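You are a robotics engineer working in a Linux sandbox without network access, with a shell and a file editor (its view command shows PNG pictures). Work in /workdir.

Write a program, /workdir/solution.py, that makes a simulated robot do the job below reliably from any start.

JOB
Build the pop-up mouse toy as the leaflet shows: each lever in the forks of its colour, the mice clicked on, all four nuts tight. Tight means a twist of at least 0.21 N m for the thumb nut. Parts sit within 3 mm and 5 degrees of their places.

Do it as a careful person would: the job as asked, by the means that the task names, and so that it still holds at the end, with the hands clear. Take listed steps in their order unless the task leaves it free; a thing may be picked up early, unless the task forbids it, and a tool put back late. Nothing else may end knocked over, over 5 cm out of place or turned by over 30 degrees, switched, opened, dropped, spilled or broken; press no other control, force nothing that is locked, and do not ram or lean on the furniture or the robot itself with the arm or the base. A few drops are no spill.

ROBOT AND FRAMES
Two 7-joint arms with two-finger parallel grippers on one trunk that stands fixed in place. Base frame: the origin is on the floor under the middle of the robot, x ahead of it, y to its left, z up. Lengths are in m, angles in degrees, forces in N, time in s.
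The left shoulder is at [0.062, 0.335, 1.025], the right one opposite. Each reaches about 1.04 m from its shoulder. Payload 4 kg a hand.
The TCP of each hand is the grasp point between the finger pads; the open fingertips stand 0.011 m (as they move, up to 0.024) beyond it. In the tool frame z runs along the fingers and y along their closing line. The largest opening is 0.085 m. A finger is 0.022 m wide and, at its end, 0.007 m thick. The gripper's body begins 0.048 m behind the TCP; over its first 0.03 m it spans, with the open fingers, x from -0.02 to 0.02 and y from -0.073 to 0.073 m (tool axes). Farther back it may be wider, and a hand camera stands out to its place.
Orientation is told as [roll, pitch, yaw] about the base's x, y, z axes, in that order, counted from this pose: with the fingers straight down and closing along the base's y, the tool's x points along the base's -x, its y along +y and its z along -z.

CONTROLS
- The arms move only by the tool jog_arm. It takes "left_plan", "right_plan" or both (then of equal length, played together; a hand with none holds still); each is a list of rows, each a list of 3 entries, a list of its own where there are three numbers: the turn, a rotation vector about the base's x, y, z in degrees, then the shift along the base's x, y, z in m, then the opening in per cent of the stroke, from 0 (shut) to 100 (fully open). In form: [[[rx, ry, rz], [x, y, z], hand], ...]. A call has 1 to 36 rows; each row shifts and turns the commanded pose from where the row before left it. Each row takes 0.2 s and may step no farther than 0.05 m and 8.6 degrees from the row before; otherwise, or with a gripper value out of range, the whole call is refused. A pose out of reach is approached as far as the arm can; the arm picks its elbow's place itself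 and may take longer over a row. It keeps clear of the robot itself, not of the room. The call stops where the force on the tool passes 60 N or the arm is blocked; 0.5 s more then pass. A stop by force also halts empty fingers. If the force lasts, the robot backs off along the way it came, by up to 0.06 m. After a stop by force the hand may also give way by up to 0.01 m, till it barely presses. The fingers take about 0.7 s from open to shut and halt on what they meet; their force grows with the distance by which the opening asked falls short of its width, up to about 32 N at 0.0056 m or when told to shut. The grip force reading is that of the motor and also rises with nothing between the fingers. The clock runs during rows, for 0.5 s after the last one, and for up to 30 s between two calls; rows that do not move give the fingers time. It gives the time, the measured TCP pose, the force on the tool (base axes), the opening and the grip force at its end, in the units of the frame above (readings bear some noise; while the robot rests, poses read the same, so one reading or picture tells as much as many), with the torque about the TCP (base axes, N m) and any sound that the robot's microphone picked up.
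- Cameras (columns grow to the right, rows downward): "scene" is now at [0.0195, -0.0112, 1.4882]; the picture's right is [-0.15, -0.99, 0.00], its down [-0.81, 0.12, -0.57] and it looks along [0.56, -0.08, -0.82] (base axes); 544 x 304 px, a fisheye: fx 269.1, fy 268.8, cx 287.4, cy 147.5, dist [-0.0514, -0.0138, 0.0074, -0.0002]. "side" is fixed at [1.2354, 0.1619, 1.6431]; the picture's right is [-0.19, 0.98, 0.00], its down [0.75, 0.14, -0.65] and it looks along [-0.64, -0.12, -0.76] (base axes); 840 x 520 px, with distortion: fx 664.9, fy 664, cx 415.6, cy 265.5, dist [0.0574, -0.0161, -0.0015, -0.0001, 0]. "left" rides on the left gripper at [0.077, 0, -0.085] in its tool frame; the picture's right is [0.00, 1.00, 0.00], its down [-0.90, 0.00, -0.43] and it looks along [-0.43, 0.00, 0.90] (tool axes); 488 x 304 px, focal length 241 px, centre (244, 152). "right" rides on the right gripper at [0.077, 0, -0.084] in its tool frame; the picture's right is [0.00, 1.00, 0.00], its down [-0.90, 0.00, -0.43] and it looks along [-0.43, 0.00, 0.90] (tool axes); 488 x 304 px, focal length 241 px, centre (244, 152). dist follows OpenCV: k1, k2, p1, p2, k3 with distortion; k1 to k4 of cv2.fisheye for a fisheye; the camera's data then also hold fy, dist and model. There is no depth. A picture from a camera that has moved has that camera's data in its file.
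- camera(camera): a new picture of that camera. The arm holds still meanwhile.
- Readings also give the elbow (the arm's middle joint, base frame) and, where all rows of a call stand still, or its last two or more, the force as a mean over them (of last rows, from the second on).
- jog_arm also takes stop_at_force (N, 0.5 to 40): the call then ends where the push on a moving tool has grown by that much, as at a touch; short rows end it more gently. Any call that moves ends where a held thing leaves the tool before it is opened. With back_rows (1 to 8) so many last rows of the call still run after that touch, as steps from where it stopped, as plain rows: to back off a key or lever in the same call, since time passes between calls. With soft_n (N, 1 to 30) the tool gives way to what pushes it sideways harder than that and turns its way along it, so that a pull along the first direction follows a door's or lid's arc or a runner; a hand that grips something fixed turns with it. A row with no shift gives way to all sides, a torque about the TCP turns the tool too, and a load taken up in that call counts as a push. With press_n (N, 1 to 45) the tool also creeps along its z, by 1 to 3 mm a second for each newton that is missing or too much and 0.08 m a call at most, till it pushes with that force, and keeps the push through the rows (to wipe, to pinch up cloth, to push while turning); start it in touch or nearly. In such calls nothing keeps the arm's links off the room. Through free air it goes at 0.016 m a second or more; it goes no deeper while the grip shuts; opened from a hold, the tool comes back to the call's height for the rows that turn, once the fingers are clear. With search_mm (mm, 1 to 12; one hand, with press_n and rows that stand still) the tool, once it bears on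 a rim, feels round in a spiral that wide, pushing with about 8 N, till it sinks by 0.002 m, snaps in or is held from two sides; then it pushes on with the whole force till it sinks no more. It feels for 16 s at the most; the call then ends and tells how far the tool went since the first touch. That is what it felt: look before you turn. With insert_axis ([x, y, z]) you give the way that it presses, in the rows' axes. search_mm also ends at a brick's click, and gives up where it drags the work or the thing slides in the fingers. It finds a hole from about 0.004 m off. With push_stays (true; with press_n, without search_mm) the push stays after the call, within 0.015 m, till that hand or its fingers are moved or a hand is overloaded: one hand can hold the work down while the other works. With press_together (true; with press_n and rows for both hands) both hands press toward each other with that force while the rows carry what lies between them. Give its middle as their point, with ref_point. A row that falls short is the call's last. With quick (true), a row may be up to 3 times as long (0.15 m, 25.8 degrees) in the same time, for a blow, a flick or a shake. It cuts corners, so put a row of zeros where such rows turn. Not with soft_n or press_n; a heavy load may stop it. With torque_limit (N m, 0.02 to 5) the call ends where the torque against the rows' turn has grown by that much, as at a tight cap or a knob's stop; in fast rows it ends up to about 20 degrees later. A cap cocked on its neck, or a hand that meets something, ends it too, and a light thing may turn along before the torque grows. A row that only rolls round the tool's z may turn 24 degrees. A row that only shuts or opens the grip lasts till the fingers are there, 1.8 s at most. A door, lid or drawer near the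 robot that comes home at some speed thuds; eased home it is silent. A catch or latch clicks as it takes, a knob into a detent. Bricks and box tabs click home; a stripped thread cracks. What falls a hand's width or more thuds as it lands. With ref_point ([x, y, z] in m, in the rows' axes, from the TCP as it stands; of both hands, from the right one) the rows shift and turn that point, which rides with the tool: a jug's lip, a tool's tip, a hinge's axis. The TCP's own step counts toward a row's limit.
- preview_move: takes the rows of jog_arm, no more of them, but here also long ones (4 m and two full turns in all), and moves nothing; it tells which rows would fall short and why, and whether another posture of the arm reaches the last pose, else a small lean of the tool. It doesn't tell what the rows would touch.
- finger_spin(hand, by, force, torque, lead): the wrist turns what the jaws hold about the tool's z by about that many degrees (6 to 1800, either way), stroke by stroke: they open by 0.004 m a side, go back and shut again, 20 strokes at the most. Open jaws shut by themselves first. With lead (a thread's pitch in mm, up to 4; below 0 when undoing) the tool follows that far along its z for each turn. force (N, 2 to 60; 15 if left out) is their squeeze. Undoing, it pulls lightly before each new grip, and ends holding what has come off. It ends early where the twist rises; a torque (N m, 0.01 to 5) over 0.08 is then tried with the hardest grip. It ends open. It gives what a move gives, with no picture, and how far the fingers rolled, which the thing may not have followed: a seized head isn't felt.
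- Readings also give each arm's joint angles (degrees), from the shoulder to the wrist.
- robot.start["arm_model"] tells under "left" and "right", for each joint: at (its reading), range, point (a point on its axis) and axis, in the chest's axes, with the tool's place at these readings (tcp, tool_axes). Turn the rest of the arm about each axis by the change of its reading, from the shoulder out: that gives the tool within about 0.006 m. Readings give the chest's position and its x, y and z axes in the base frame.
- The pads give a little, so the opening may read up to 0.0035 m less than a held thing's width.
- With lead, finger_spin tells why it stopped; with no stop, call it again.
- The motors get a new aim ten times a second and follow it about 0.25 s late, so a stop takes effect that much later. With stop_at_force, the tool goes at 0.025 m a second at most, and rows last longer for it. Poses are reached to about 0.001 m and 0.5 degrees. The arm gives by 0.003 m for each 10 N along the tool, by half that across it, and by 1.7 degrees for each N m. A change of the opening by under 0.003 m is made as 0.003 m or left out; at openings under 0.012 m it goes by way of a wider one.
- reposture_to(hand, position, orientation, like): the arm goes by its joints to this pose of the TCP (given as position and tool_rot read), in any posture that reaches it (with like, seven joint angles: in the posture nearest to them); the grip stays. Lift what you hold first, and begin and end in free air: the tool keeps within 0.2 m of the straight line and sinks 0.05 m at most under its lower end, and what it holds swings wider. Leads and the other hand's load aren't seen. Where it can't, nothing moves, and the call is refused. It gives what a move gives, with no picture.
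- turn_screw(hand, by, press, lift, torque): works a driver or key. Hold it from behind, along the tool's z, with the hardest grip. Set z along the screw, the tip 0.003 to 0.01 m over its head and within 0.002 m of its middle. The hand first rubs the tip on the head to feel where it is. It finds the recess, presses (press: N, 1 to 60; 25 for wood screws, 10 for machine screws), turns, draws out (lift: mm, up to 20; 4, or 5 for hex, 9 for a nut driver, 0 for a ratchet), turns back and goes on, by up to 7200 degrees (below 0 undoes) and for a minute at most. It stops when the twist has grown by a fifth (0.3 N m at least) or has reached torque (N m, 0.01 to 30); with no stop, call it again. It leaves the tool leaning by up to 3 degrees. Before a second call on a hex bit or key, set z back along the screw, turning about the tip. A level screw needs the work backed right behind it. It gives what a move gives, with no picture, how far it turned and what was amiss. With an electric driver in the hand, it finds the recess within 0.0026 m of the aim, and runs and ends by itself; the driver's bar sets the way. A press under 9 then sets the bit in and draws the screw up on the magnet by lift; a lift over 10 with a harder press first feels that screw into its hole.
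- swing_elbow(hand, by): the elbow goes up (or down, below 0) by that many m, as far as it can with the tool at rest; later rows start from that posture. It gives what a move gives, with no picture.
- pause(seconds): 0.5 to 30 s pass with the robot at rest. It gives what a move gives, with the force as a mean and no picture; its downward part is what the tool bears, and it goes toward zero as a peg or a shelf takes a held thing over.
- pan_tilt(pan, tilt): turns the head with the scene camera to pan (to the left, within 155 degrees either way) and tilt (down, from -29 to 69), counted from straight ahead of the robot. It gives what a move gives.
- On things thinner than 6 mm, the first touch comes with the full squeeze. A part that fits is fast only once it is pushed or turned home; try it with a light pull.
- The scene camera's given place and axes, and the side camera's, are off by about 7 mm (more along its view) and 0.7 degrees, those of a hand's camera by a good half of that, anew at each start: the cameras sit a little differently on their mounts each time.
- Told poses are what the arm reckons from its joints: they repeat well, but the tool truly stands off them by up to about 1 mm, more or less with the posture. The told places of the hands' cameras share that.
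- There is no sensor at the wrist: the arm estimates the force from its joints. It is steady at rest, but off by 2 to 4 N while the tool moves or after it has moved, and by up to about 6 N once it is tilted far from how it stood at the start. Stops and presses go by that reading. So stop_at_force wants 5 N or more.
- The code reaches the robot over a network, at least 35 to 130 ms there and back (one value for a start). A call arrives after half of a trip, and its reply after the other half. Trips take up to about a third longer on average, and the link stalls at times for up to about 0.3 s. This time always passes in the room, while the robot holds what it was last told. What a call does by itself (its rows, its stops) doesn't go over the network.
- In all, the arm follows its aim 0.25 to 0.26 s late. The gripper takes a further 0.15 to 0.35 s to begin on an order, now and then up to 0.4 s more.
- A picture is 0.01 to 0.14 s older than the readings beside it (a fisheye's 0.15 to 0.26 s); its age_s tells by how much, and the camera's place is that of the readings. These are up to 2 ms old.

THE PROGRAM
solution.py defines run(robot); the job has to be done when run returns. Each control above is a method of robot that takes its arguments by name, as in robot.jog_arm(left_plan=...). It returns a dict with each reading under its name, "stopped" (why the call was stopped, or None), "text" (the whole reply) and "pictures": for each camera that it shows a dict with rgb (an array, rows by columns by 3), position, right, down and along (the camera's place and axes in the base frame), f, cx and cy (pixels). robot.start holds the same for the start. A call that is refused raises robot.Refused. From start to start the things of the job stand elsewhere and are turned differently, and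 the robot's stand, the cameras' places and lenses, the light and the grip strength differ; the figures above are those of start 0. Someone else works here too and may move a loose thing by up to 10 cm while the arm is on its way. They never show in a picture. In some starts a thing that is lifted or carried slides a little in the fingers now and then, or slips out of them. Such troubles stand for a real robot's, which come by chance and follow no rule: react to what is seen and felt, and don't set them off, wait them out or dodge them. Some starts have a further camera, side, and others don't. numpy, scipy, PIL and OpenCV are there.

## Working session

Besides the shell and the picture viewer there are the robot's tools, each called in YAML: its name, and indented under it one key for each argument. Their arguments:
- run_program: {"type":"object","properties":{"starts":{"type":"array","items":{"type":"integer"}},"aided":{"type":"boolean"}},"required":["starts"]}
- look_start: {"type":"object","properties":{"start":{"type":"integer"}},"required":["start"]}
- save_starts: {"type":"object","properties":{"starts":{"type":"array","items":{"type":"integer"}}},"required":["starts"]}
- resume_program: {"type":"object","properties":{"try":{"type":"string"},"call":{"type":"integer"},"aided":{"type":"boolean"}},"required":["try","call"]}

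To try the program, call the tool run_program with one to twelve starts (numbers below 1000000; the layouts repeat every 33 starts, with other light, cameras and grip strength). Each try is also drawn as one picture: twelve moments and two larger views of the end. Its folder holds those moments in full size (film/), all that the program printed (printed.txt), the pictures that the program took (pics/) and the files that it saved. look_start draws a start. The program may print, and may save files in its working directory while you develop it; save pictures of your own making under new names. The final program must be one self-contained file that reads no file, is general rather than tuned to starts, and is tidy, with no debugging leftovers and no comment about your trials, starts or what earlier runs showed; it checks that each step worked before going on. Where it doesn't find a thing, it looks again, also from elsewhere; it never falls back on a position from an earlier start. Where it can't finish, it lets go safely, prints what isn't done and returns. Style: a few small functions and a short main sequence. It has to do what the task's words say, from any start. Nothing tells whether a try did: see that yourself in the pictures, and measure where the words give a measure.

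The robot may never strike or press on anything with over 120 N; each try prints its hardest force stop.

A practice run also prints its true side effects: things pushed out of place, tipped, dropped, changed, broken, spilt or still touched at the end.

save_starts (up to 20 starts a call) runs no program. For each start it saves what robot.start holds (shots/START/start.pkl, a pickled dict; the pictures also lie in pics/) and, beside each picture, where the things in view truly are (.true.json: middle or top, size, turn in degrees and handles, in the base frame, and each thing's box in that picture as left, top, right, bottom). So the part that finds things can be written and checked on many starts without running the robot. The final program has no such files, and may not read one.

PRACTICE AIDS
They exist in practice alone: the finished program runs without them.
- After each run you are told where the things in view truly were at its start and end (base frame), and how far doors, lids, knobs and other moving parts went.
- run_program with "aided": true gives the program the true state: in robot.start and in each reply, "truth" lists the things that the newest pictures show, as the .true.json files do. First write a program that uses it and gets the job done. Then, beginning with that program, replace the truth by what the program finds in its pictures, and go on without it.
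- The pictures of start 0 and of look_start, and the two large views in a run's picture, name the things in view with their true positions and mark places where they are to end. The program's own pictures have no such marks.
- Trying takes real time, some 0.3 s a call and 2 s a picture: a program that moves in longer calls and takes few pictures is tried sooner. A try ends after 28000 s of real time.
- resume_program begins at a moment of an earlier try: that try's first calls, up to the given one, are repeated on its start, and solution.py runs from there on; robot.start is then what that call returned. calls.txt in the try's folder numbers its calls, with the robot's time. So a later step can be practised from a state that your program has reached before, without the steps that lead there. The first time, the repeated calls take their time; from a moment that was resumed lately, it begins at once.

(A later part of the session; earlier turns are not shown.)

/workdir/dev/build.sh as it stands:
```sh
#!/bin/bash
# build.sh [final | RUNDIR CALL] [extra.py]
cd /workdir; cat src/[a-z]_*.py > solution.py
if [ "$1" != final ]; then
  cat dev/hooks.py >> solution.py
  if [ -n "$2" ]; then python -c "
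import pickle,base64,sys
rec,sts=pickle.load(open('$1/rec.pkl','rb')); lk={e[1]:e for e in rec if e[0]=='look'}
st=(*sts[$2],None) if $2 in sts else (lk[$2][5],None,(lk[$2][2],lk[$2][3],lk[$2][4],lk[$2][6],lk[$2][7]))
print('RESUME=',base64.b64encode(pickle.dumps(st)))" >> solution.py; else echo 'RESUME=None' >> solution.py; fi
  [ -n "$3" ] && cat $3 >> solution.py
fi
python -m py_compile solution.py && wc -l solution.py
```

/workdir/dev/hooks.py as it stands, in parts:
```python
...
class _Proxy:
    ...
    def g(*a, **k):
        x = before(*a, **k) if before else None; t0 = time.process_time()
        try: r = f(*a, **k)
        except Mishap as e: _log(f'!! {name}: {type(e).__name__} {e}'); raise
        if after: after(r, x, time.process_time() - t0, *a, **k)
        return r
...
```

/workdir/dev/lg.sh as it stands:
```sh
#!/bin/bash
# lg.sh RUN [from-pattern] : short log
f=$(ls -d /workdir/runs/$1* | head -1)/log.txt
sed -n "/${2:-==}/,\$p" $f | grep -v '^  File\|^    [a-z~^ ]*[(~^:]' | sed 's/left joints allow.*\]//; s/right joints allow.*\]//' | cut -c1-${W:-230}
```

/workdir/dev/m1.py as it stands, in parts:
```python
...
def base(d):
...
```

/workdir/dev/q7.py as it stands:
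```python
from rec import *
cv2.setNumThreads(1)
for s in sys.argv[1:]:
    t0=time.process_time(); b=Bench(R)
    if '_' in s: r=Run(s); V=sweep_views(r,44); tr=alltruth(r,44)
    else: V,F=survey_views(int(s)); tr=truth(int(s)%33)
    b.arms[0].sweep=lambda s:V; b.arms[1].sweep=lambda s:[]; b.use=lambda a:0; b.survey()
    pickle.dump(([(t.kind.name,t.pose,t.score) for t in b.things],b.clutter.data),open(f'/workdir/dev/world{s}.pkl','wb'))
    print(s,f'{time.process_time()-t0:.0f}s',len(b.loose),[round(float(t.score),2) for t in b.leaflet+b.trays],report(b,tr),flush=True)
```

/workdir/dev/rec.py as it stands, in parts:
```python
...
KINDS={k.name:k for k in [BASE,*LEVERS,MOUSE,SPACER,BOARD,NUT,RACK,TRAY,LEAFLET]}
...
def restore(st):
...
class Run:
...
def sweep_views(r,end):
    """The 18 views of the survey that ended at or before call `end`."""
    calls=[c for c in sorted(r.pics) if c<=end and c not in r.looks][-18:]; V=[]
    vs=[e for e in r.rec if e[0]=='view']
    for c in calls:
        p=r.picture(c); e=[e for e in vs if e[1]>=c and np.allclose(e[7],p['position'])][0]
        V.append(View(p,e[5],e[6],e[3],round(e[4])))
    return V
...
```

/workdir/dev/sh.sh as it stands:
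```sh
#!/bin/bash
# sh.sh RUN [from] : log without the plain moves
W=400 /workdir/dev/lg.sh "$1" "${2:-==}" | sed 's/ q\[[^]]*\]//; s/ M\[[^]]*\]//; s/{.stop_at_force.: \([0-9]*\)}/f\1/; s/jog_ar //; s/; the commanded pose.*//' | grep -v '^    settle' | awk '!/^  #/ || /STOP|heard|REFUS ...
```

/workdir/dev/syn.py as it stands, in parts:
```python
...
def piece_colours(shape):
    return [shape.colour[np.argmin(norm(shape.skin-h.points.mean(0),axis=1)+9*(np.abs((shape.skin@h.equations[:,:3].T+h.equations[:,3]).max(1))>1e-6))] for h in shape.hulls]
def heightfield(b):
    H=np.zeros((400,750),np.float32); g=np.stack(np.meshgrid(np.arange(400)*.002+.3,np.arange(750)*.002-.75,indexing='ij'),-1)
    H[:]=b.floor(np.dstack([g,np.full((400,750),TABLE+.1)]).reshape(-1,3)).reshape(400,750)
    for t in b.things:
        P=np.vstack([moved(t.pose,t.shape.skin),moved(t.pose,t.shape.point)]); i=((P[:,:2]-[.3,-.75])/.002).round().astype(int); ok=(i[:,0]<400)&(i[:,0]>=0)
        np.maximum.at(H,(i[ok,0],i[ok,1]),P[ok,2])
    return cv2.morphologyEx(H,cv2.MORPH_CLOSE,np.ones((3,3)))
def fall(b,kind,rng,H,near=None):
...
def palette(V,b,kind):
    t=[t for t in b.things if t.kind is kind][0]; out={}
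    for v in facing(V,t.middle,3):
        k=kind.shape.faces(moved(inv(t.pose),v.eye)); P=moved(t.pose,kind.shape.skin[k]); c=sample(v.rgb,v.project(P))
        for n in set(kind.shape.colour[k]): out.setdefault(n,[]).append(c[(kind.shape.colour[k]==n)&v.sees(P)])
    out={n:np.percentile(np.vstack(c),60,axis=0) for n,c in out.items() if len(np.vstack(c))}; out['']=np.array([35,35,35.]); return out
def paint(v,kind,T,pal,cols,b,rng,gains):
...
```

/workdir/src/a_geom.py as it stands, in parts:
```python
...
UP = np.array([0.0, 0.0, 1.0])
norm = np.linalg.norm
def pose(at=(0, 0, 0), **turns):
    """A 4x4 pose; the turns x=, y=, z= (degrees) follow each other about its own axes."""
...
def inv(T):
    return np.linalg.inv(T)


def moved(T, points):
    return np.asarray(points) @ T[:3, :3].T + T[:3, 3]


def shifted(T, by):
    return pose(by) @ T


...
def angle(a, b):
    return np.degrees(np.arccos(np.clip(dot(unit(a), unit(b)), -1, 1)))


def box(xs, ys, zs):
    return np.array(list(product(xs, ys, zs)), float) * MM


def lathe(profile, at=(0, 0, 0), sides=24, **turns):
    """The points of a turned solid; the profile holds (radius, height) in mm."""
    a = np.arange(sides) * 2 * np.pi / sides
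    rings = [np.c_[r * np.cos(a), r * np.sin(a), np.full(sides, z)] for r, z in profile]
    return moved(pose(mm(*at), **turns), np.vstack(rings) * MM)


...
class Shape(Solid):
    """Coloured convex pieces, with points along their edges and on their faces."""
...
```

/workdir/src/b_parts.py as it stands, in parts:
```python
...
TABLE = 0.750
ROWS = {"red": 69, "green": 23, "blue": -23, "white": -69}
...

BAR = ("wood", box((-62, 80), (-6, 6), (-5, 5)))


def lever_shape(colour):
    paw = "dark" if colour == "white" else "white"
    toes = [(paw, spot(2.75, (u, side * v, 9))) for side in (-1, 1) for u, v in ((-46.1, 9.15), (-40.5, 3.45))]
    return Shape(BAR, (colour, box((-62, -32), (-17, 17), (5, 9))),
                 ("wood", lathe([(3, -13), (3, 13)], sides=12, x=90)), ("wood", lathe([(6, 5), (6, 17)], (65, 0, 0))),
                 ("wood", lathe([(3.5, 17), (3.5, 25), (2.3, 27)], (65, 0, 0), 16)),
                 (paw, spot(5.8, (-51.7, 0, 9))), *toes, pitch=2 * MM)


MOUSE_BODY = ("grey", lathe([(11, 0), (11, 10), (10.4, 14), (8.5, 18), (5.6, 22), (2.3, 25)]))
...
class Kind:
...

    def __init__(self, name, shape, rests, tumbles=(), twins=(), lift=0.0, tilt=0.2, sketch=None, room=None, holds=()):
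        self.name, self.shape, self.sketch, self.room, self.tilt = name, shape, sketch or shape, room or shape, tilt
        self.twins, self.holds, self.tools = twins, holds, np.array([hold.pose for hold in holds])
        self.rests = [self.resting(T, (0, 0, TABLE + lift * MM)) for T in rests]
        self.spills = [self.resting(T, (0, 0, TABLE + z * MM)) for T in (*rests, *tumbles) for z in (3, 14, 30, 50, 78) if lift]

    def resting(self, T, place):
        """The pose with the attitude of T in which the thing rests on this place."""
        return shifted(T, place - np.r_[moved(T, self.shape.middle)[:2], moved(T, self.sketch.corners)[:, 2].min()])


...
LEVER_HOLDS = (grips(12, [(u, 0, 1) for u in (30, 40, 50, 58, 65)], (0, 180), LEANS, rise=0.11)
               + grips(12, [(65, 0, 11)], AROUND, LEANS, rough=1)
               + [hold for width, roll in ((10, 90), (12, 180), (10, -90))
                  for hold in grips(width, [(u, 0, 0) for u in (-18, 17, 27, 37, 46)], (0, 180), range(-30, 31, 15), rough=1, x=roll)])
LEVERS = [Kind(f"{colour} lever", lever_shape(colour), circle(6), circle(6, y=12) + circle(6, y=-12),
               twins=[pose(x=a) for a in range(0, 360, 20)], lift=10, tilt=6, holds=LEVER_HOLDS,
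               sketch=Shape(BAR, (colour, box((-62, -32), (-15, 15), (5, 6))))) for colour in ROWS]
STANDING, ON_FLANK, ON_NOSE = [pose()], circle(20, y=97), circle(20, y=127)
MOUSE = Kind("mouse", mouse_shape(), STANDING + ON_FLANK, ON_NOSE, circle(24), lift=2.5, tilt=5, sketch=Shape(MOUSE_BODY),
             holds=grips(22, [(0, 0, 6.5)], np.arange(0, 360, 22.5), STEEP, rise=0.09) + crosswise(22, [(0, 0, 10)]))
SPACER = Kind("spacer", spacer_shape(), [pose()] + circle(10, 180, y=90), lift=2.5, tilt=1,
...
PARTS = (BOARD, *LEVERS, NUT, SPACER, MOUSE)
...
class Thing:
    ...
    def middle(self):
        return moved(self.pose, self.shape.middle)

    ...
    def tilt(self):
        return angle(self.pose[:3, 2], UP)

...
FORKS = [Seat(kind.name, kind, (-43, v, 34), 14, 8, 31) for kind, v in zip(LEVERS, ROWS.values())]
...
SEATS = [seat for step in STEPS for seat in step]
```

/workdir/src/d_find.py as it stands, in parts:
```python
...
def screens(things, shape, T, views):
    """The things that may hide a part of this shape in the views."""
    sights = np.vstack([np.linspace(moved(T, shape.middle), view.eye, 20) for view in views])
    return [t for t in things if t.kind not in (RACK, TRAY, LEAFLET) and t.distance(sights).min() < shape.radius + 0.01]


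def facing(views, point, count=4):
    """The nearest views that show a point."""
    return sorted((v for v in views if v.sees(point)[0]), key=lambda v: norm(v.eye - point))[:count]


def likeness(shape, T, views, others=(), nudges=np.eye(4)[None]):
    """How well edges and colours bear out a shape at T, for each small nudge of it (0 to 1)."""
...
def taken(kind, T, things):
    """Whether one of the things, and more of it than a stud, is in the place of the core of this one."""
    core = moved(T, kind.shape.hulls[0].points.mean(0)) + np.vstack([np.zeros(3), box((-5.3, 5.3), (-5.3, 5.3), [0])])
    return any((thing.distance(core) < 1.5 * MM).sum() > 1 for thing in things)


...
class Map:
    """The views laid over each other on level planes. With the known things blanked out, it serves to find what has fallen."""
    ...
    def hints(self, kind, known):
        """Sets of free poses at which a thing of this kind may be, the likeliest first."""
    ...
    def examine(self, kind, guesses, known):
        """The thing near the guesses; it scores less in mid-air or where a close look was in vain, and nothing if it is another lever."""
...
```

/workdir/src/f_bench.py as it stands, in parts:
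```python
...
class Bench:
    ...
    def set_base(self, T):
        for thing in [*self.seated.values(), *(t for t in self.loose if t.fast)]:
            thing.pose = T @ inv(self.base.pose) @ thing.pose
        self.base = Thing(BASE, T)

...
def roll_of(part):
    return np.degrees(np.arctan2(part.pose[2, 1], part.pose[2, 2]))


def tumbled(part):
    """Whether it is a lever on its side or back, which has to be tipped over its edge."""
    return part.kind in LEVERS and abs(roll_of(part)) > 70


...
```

View /tmp/o.png

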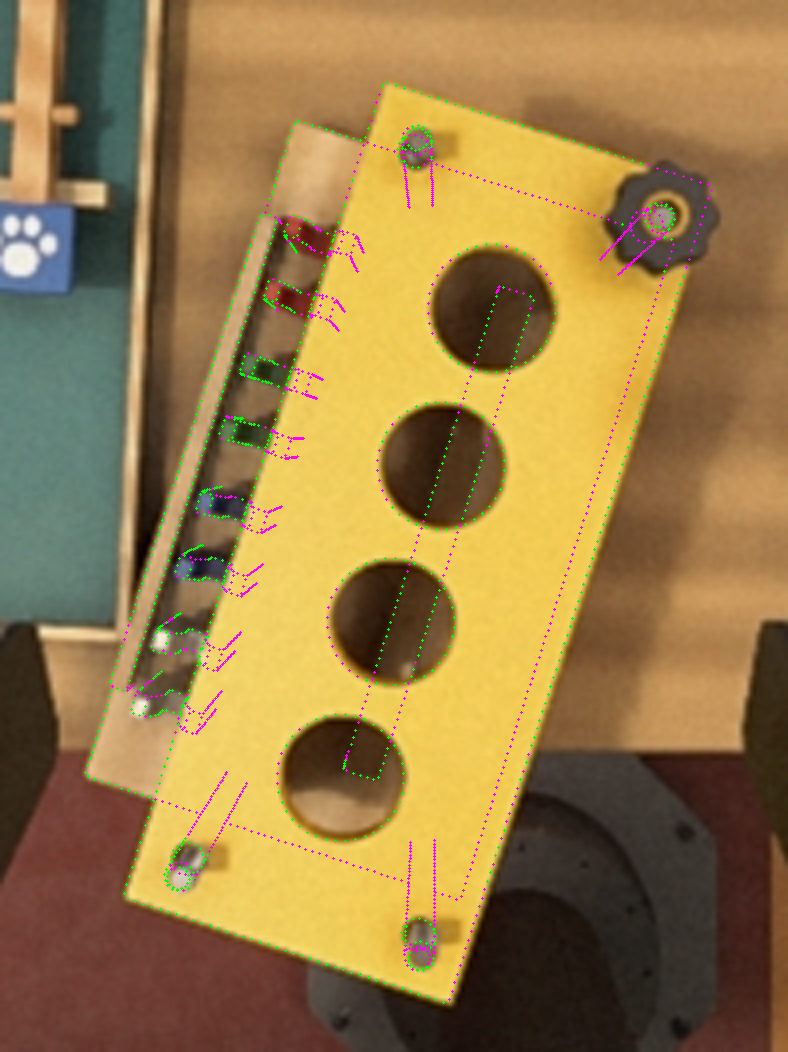

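```bash
cd /workdir/dev && export OMP_NUM_THREADS=1 OPENBLAS_NUM_THREADS=1 && cat > syn4.py <<'E'
from syn import *
import syn
run,call,name=sys.argv[1],int(sys.argv[2]),sys.argv[3]; kind=KINDS[name]
r=Run(run); V0=sweep_views(r,call); b=restore(r.states[call][0]); H=heightfield(b); pal=palette(V0,b,kind); cols=piece_colours(kind.shape)
for i in range(int(sys.argv[4])):
    rng=np.random.default_rng(i+call)
    while True:
        T=fall(b,kind,rng,H,b.base.middle[:2])
        if moved(T,kind.shape.middle)[2]>TABLE+.02: break
    V=[paint(v,kind,T,pal,cols,b,rng,b.arms[j//9].gains) for j,v in enumerate(V0)]; m=moved(T,kind.shape.middle); s=f'{name} {six(inv(b.base.pose)@T).round()} t{tilt(T):.0f} true {likeness(kind.shape,T,facing(V,m),screens(b.things,kind.shape,T,facing(V,m)))[0]:.2f}'
    for blank in (1,0):
        top=Map(V,[],b.things)
        if not blank: top.free=[v.free for v in V]
        Hs=list(islice(top.hints(kind,b.things),8)); e=[norm(moved(g[0],kind.shape.middle)-m)*1000 for g in Hs]; k=int(np.argmin(e))
        s+=f' | rank {k} e{e[k]:.0f}'
        if e[k]<30: th=top.examine(kind,Hs[k],b.things); s+=f' {th.score:.2f} e{norm(th.middle-m)*1000:.0f} a{angle(th.pose[:3,2],T[:3,2]):.0f} tk{int(taken(kind,th.pose,b.things))}'
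    print(s,flush=True)
E
(timeout 560 python syn4.py 019_start152 250 mouse 7 > /tmp/a.txt 2>&1 &  (timeout 280 python syn4.py 019_start152 510 spacer 4; timeout 280 python syn4.py 019_start152 510 nut 4) > /tmp/b.txt 2>&1; wait); cat /tmp/a.txt /tmp/b.txt
```

```text
mouse [ -32.  -25.   53. -131.  -60.  108.] t109 true 0.67 | rank 6 e16 0.65 e0 a0 tk0 | rank 2 e69
mouse [ -27.    9.   27. -100.  -37. -141.] t98 true 0.64 | rank 0 e3 0.64 e0 a1 tk0 | rank 4 e6 0.63 e0 a1 tk0
mouse [-17.  11.  27. 137.  78.  56.] t98 true 0.68 | rank 0 e5 0.66 e0 a0 tk0 | rank 4 e5 0.66 e0 a0 tk0
mouse [   6.    1.   27. -101.  -37.   89.] t98 true 0.66 | rank 0 e4 0.65 e0 a1 tk0 | rank 4 e5 0.64 e0 a1 tk0
mouse [ 19.   9.  42. 106. -15.  36.] t106 true 0.68 | rank 0 e6 0.66 e0 a1 tk0 | rank 2 e133
mouse [  53.  -32.   27. -139.  -78. -180.] t98 true 0.71 | rank 0 e6 0.69 e0 a0 tk0 | rank 4 e6 0.69 e0 a0 tk0
mouse [  23.  -57.   41. -112.   69.  -24.] t98 true 0.70 | rank 0 e6 0.67 e0 a0 tk0 | rank 6 e6 0.67 e0 a0 tk0
spacer [  3. -47.  43. 180.   0.  72.] t180 true 0.65 | rank 0 e1 0.63 e0 a180 tk0 | rank 0 e1 0.63 e0 a180 tk0
spacer [ 65. -30.  25.  90. -23. 115.] t90 true 0.74 | rank 7 e1 0.73 e0 a0 tk0 | rank 3 e92
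spacer [  -4.  -33.   48. -114.    3.  180.] t114 true 0.70 | rank 7 e26 0.35 e45 a90 tk0 | rank 0 e32
spacer [-14.   2.  38.  42. -46. -45.] t59 true 0.74 | rank 0 e25 0.54 e24 a142 tk1 | rank 5 e36
nut [ 49. -48.  23. 180.   0. 112.] t180 true 0.77 | rank 0 e1 0.75 e0 a179 tk0 | rank 3 e1 0.75 e0 a179 tk0
nut [-19. -26.  47.  -0.  -0. 132.] t0 true 0.79 | rank 0 e14 0.76 e0 a0 tk0 | rank 3 e9 0.76 e0 a0 tk0
nut [  -5.  -44.   30. -130.  -17. -179.] t127 true 0.67 | rank 3 e9 0.66 e0 a179 tk0 | rank 4 e57
nut [ -5.  -1.  22.   0.  -0. -23.] t0 true 0.75 | rank 0 e1 0.73 e0 a0 tk0 | rank 0 e1 0.73 e0 a0 tk0
```

```bash
cd /workdir && grep -n "def survey" -A32 src/f_bench.py && grep -n "def seat_poses" -B4 -A22 src/g_job.py && grep -n "def find" -A8 src/d_find.py
```

```text
46:    def survey(self):
47-        """Looks over the whole table and finds all that is not yet built in."""
48-        views, shift = [], next(self.viewpoints)
49-        for arm in self.arms:
50-            self.use(arm)
51-            views += arm.sweep(shift)
52-        top, before, doubtful = Map(views, self.mirages), self.things, []
53-        self.loose = [t for t in self.loose if t.fast]
54-
55-        def find(kind, count, known):
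56-            earlier = [t.pose for t in before if t.kind is (BASE if kind is TOY else kind) and t not in known]
57-            return top.find(kind, count, known, [top.examine(kind, [T], known) for T in earlier])
58-
59-        self.leaflet = find(LEAFLET, 1, []) or self.leaflet
60-        trays = find(RACK, 1, []) or self.trays[:1]
61-        self.trays = trays + (find(TRAY, 1, trays) or self.trays[1:])
62-        fitted = [t for t in self.seated.values() if t.kind is not BOARD]
63-        bases = next(filter(None, (find(kind, 1, self.leaflet + fitted) for kind in self.guises)), [])
64-        if not bases or [tray.kind for tray in self.trays] != [RACK, TRAY]:
65-            self.trays = []
66-            raise Mishap("the base or a tray is not to be seen")
67-        self.set_base(bases[0].pose)
68-        for kind in PARTS:
69-            for thing in find(kind, self.lacking(kind), self.things):
70-                (self.loose if clear(thing) else doubtful).append(thing)
71-        rest = Map(views, self.mirages, self.things)
72-        for kind in PARTS:
73-            self.loose += rest.find(kind, self.lacking(kind), self.things, [t for t in doubtful if t.kind is kind])
74-        self.clutter = cKDTree(top.clutter(self.things))
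75-
76-    def floor(self, points):
77-        """The height of what lies under the points: the table, a tray, the base or the fitted board."""
78-        def over(slab):
219-def nearest(poses, T):
220-    return min(poses, key=lambda P: norm(P - T))
221-
222-
223:def seat_poses(bench, seat):
224-    place = bench.seated[seat.on].pose @ inv(seat.on.pose) if seat.on in bench.seated else bench.base.pose
225-    return [place @ seat.pose @ turn for turn in seat.turns]
226-
227-
228-def misfit(bench, part, seat):
229-    """How far a part is from its seat: across and up (m), and turned (degrees)."""
230-    off = inv(nearest(seat_poses(bench, seat), part.pose)) @ part.pose
231-    lean = angle(off[:3, 2], UP)
232-    return norm(off[:2, 3]), off[2, 3], min(lean, 180 - lean) if seat.kind in (SPACER, NUT) else norm(turn_between(np.eye(4), off))
233-
234-
235-def seat_of(bench, part):
236-    """The free seat on which a part is already, if not yet home."""
237-    for seat in SEATS:
238-        if seat.kind is part.kind and seat not in bench.seated and part.tilt < 25:
239-            across, up, _ = misfit(bench, part, seat)
240-            if across < (0.015 if part.fast else 0.006) and -0.007 < up < seat.entry + 0.004:
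241-                return seat
242-
243-
244-def make_room(bench):
245-    """Clears the toy's ground, and draws the base near enough for the hands to stand upright over its studs."""
180:    def find(self, kind, count, known, found):
181-        """Up to count things of a kind that are not among the known ones; some may have been found already."""
182-        sure = list(filter(clear, distinct(found, known)))
183-        if len(sure) < count:
184-            hints = islice(self.hints(kind, known + sure), count - len(sure) + (4 if self.fallen else 3 if count > 1 else 1))
185-            found = found + [self.examine(kind, guesses, known) for guesses in hints]
186-        return distinct(found, known)[:count]
187-
188-    def clutter(self, known):
```

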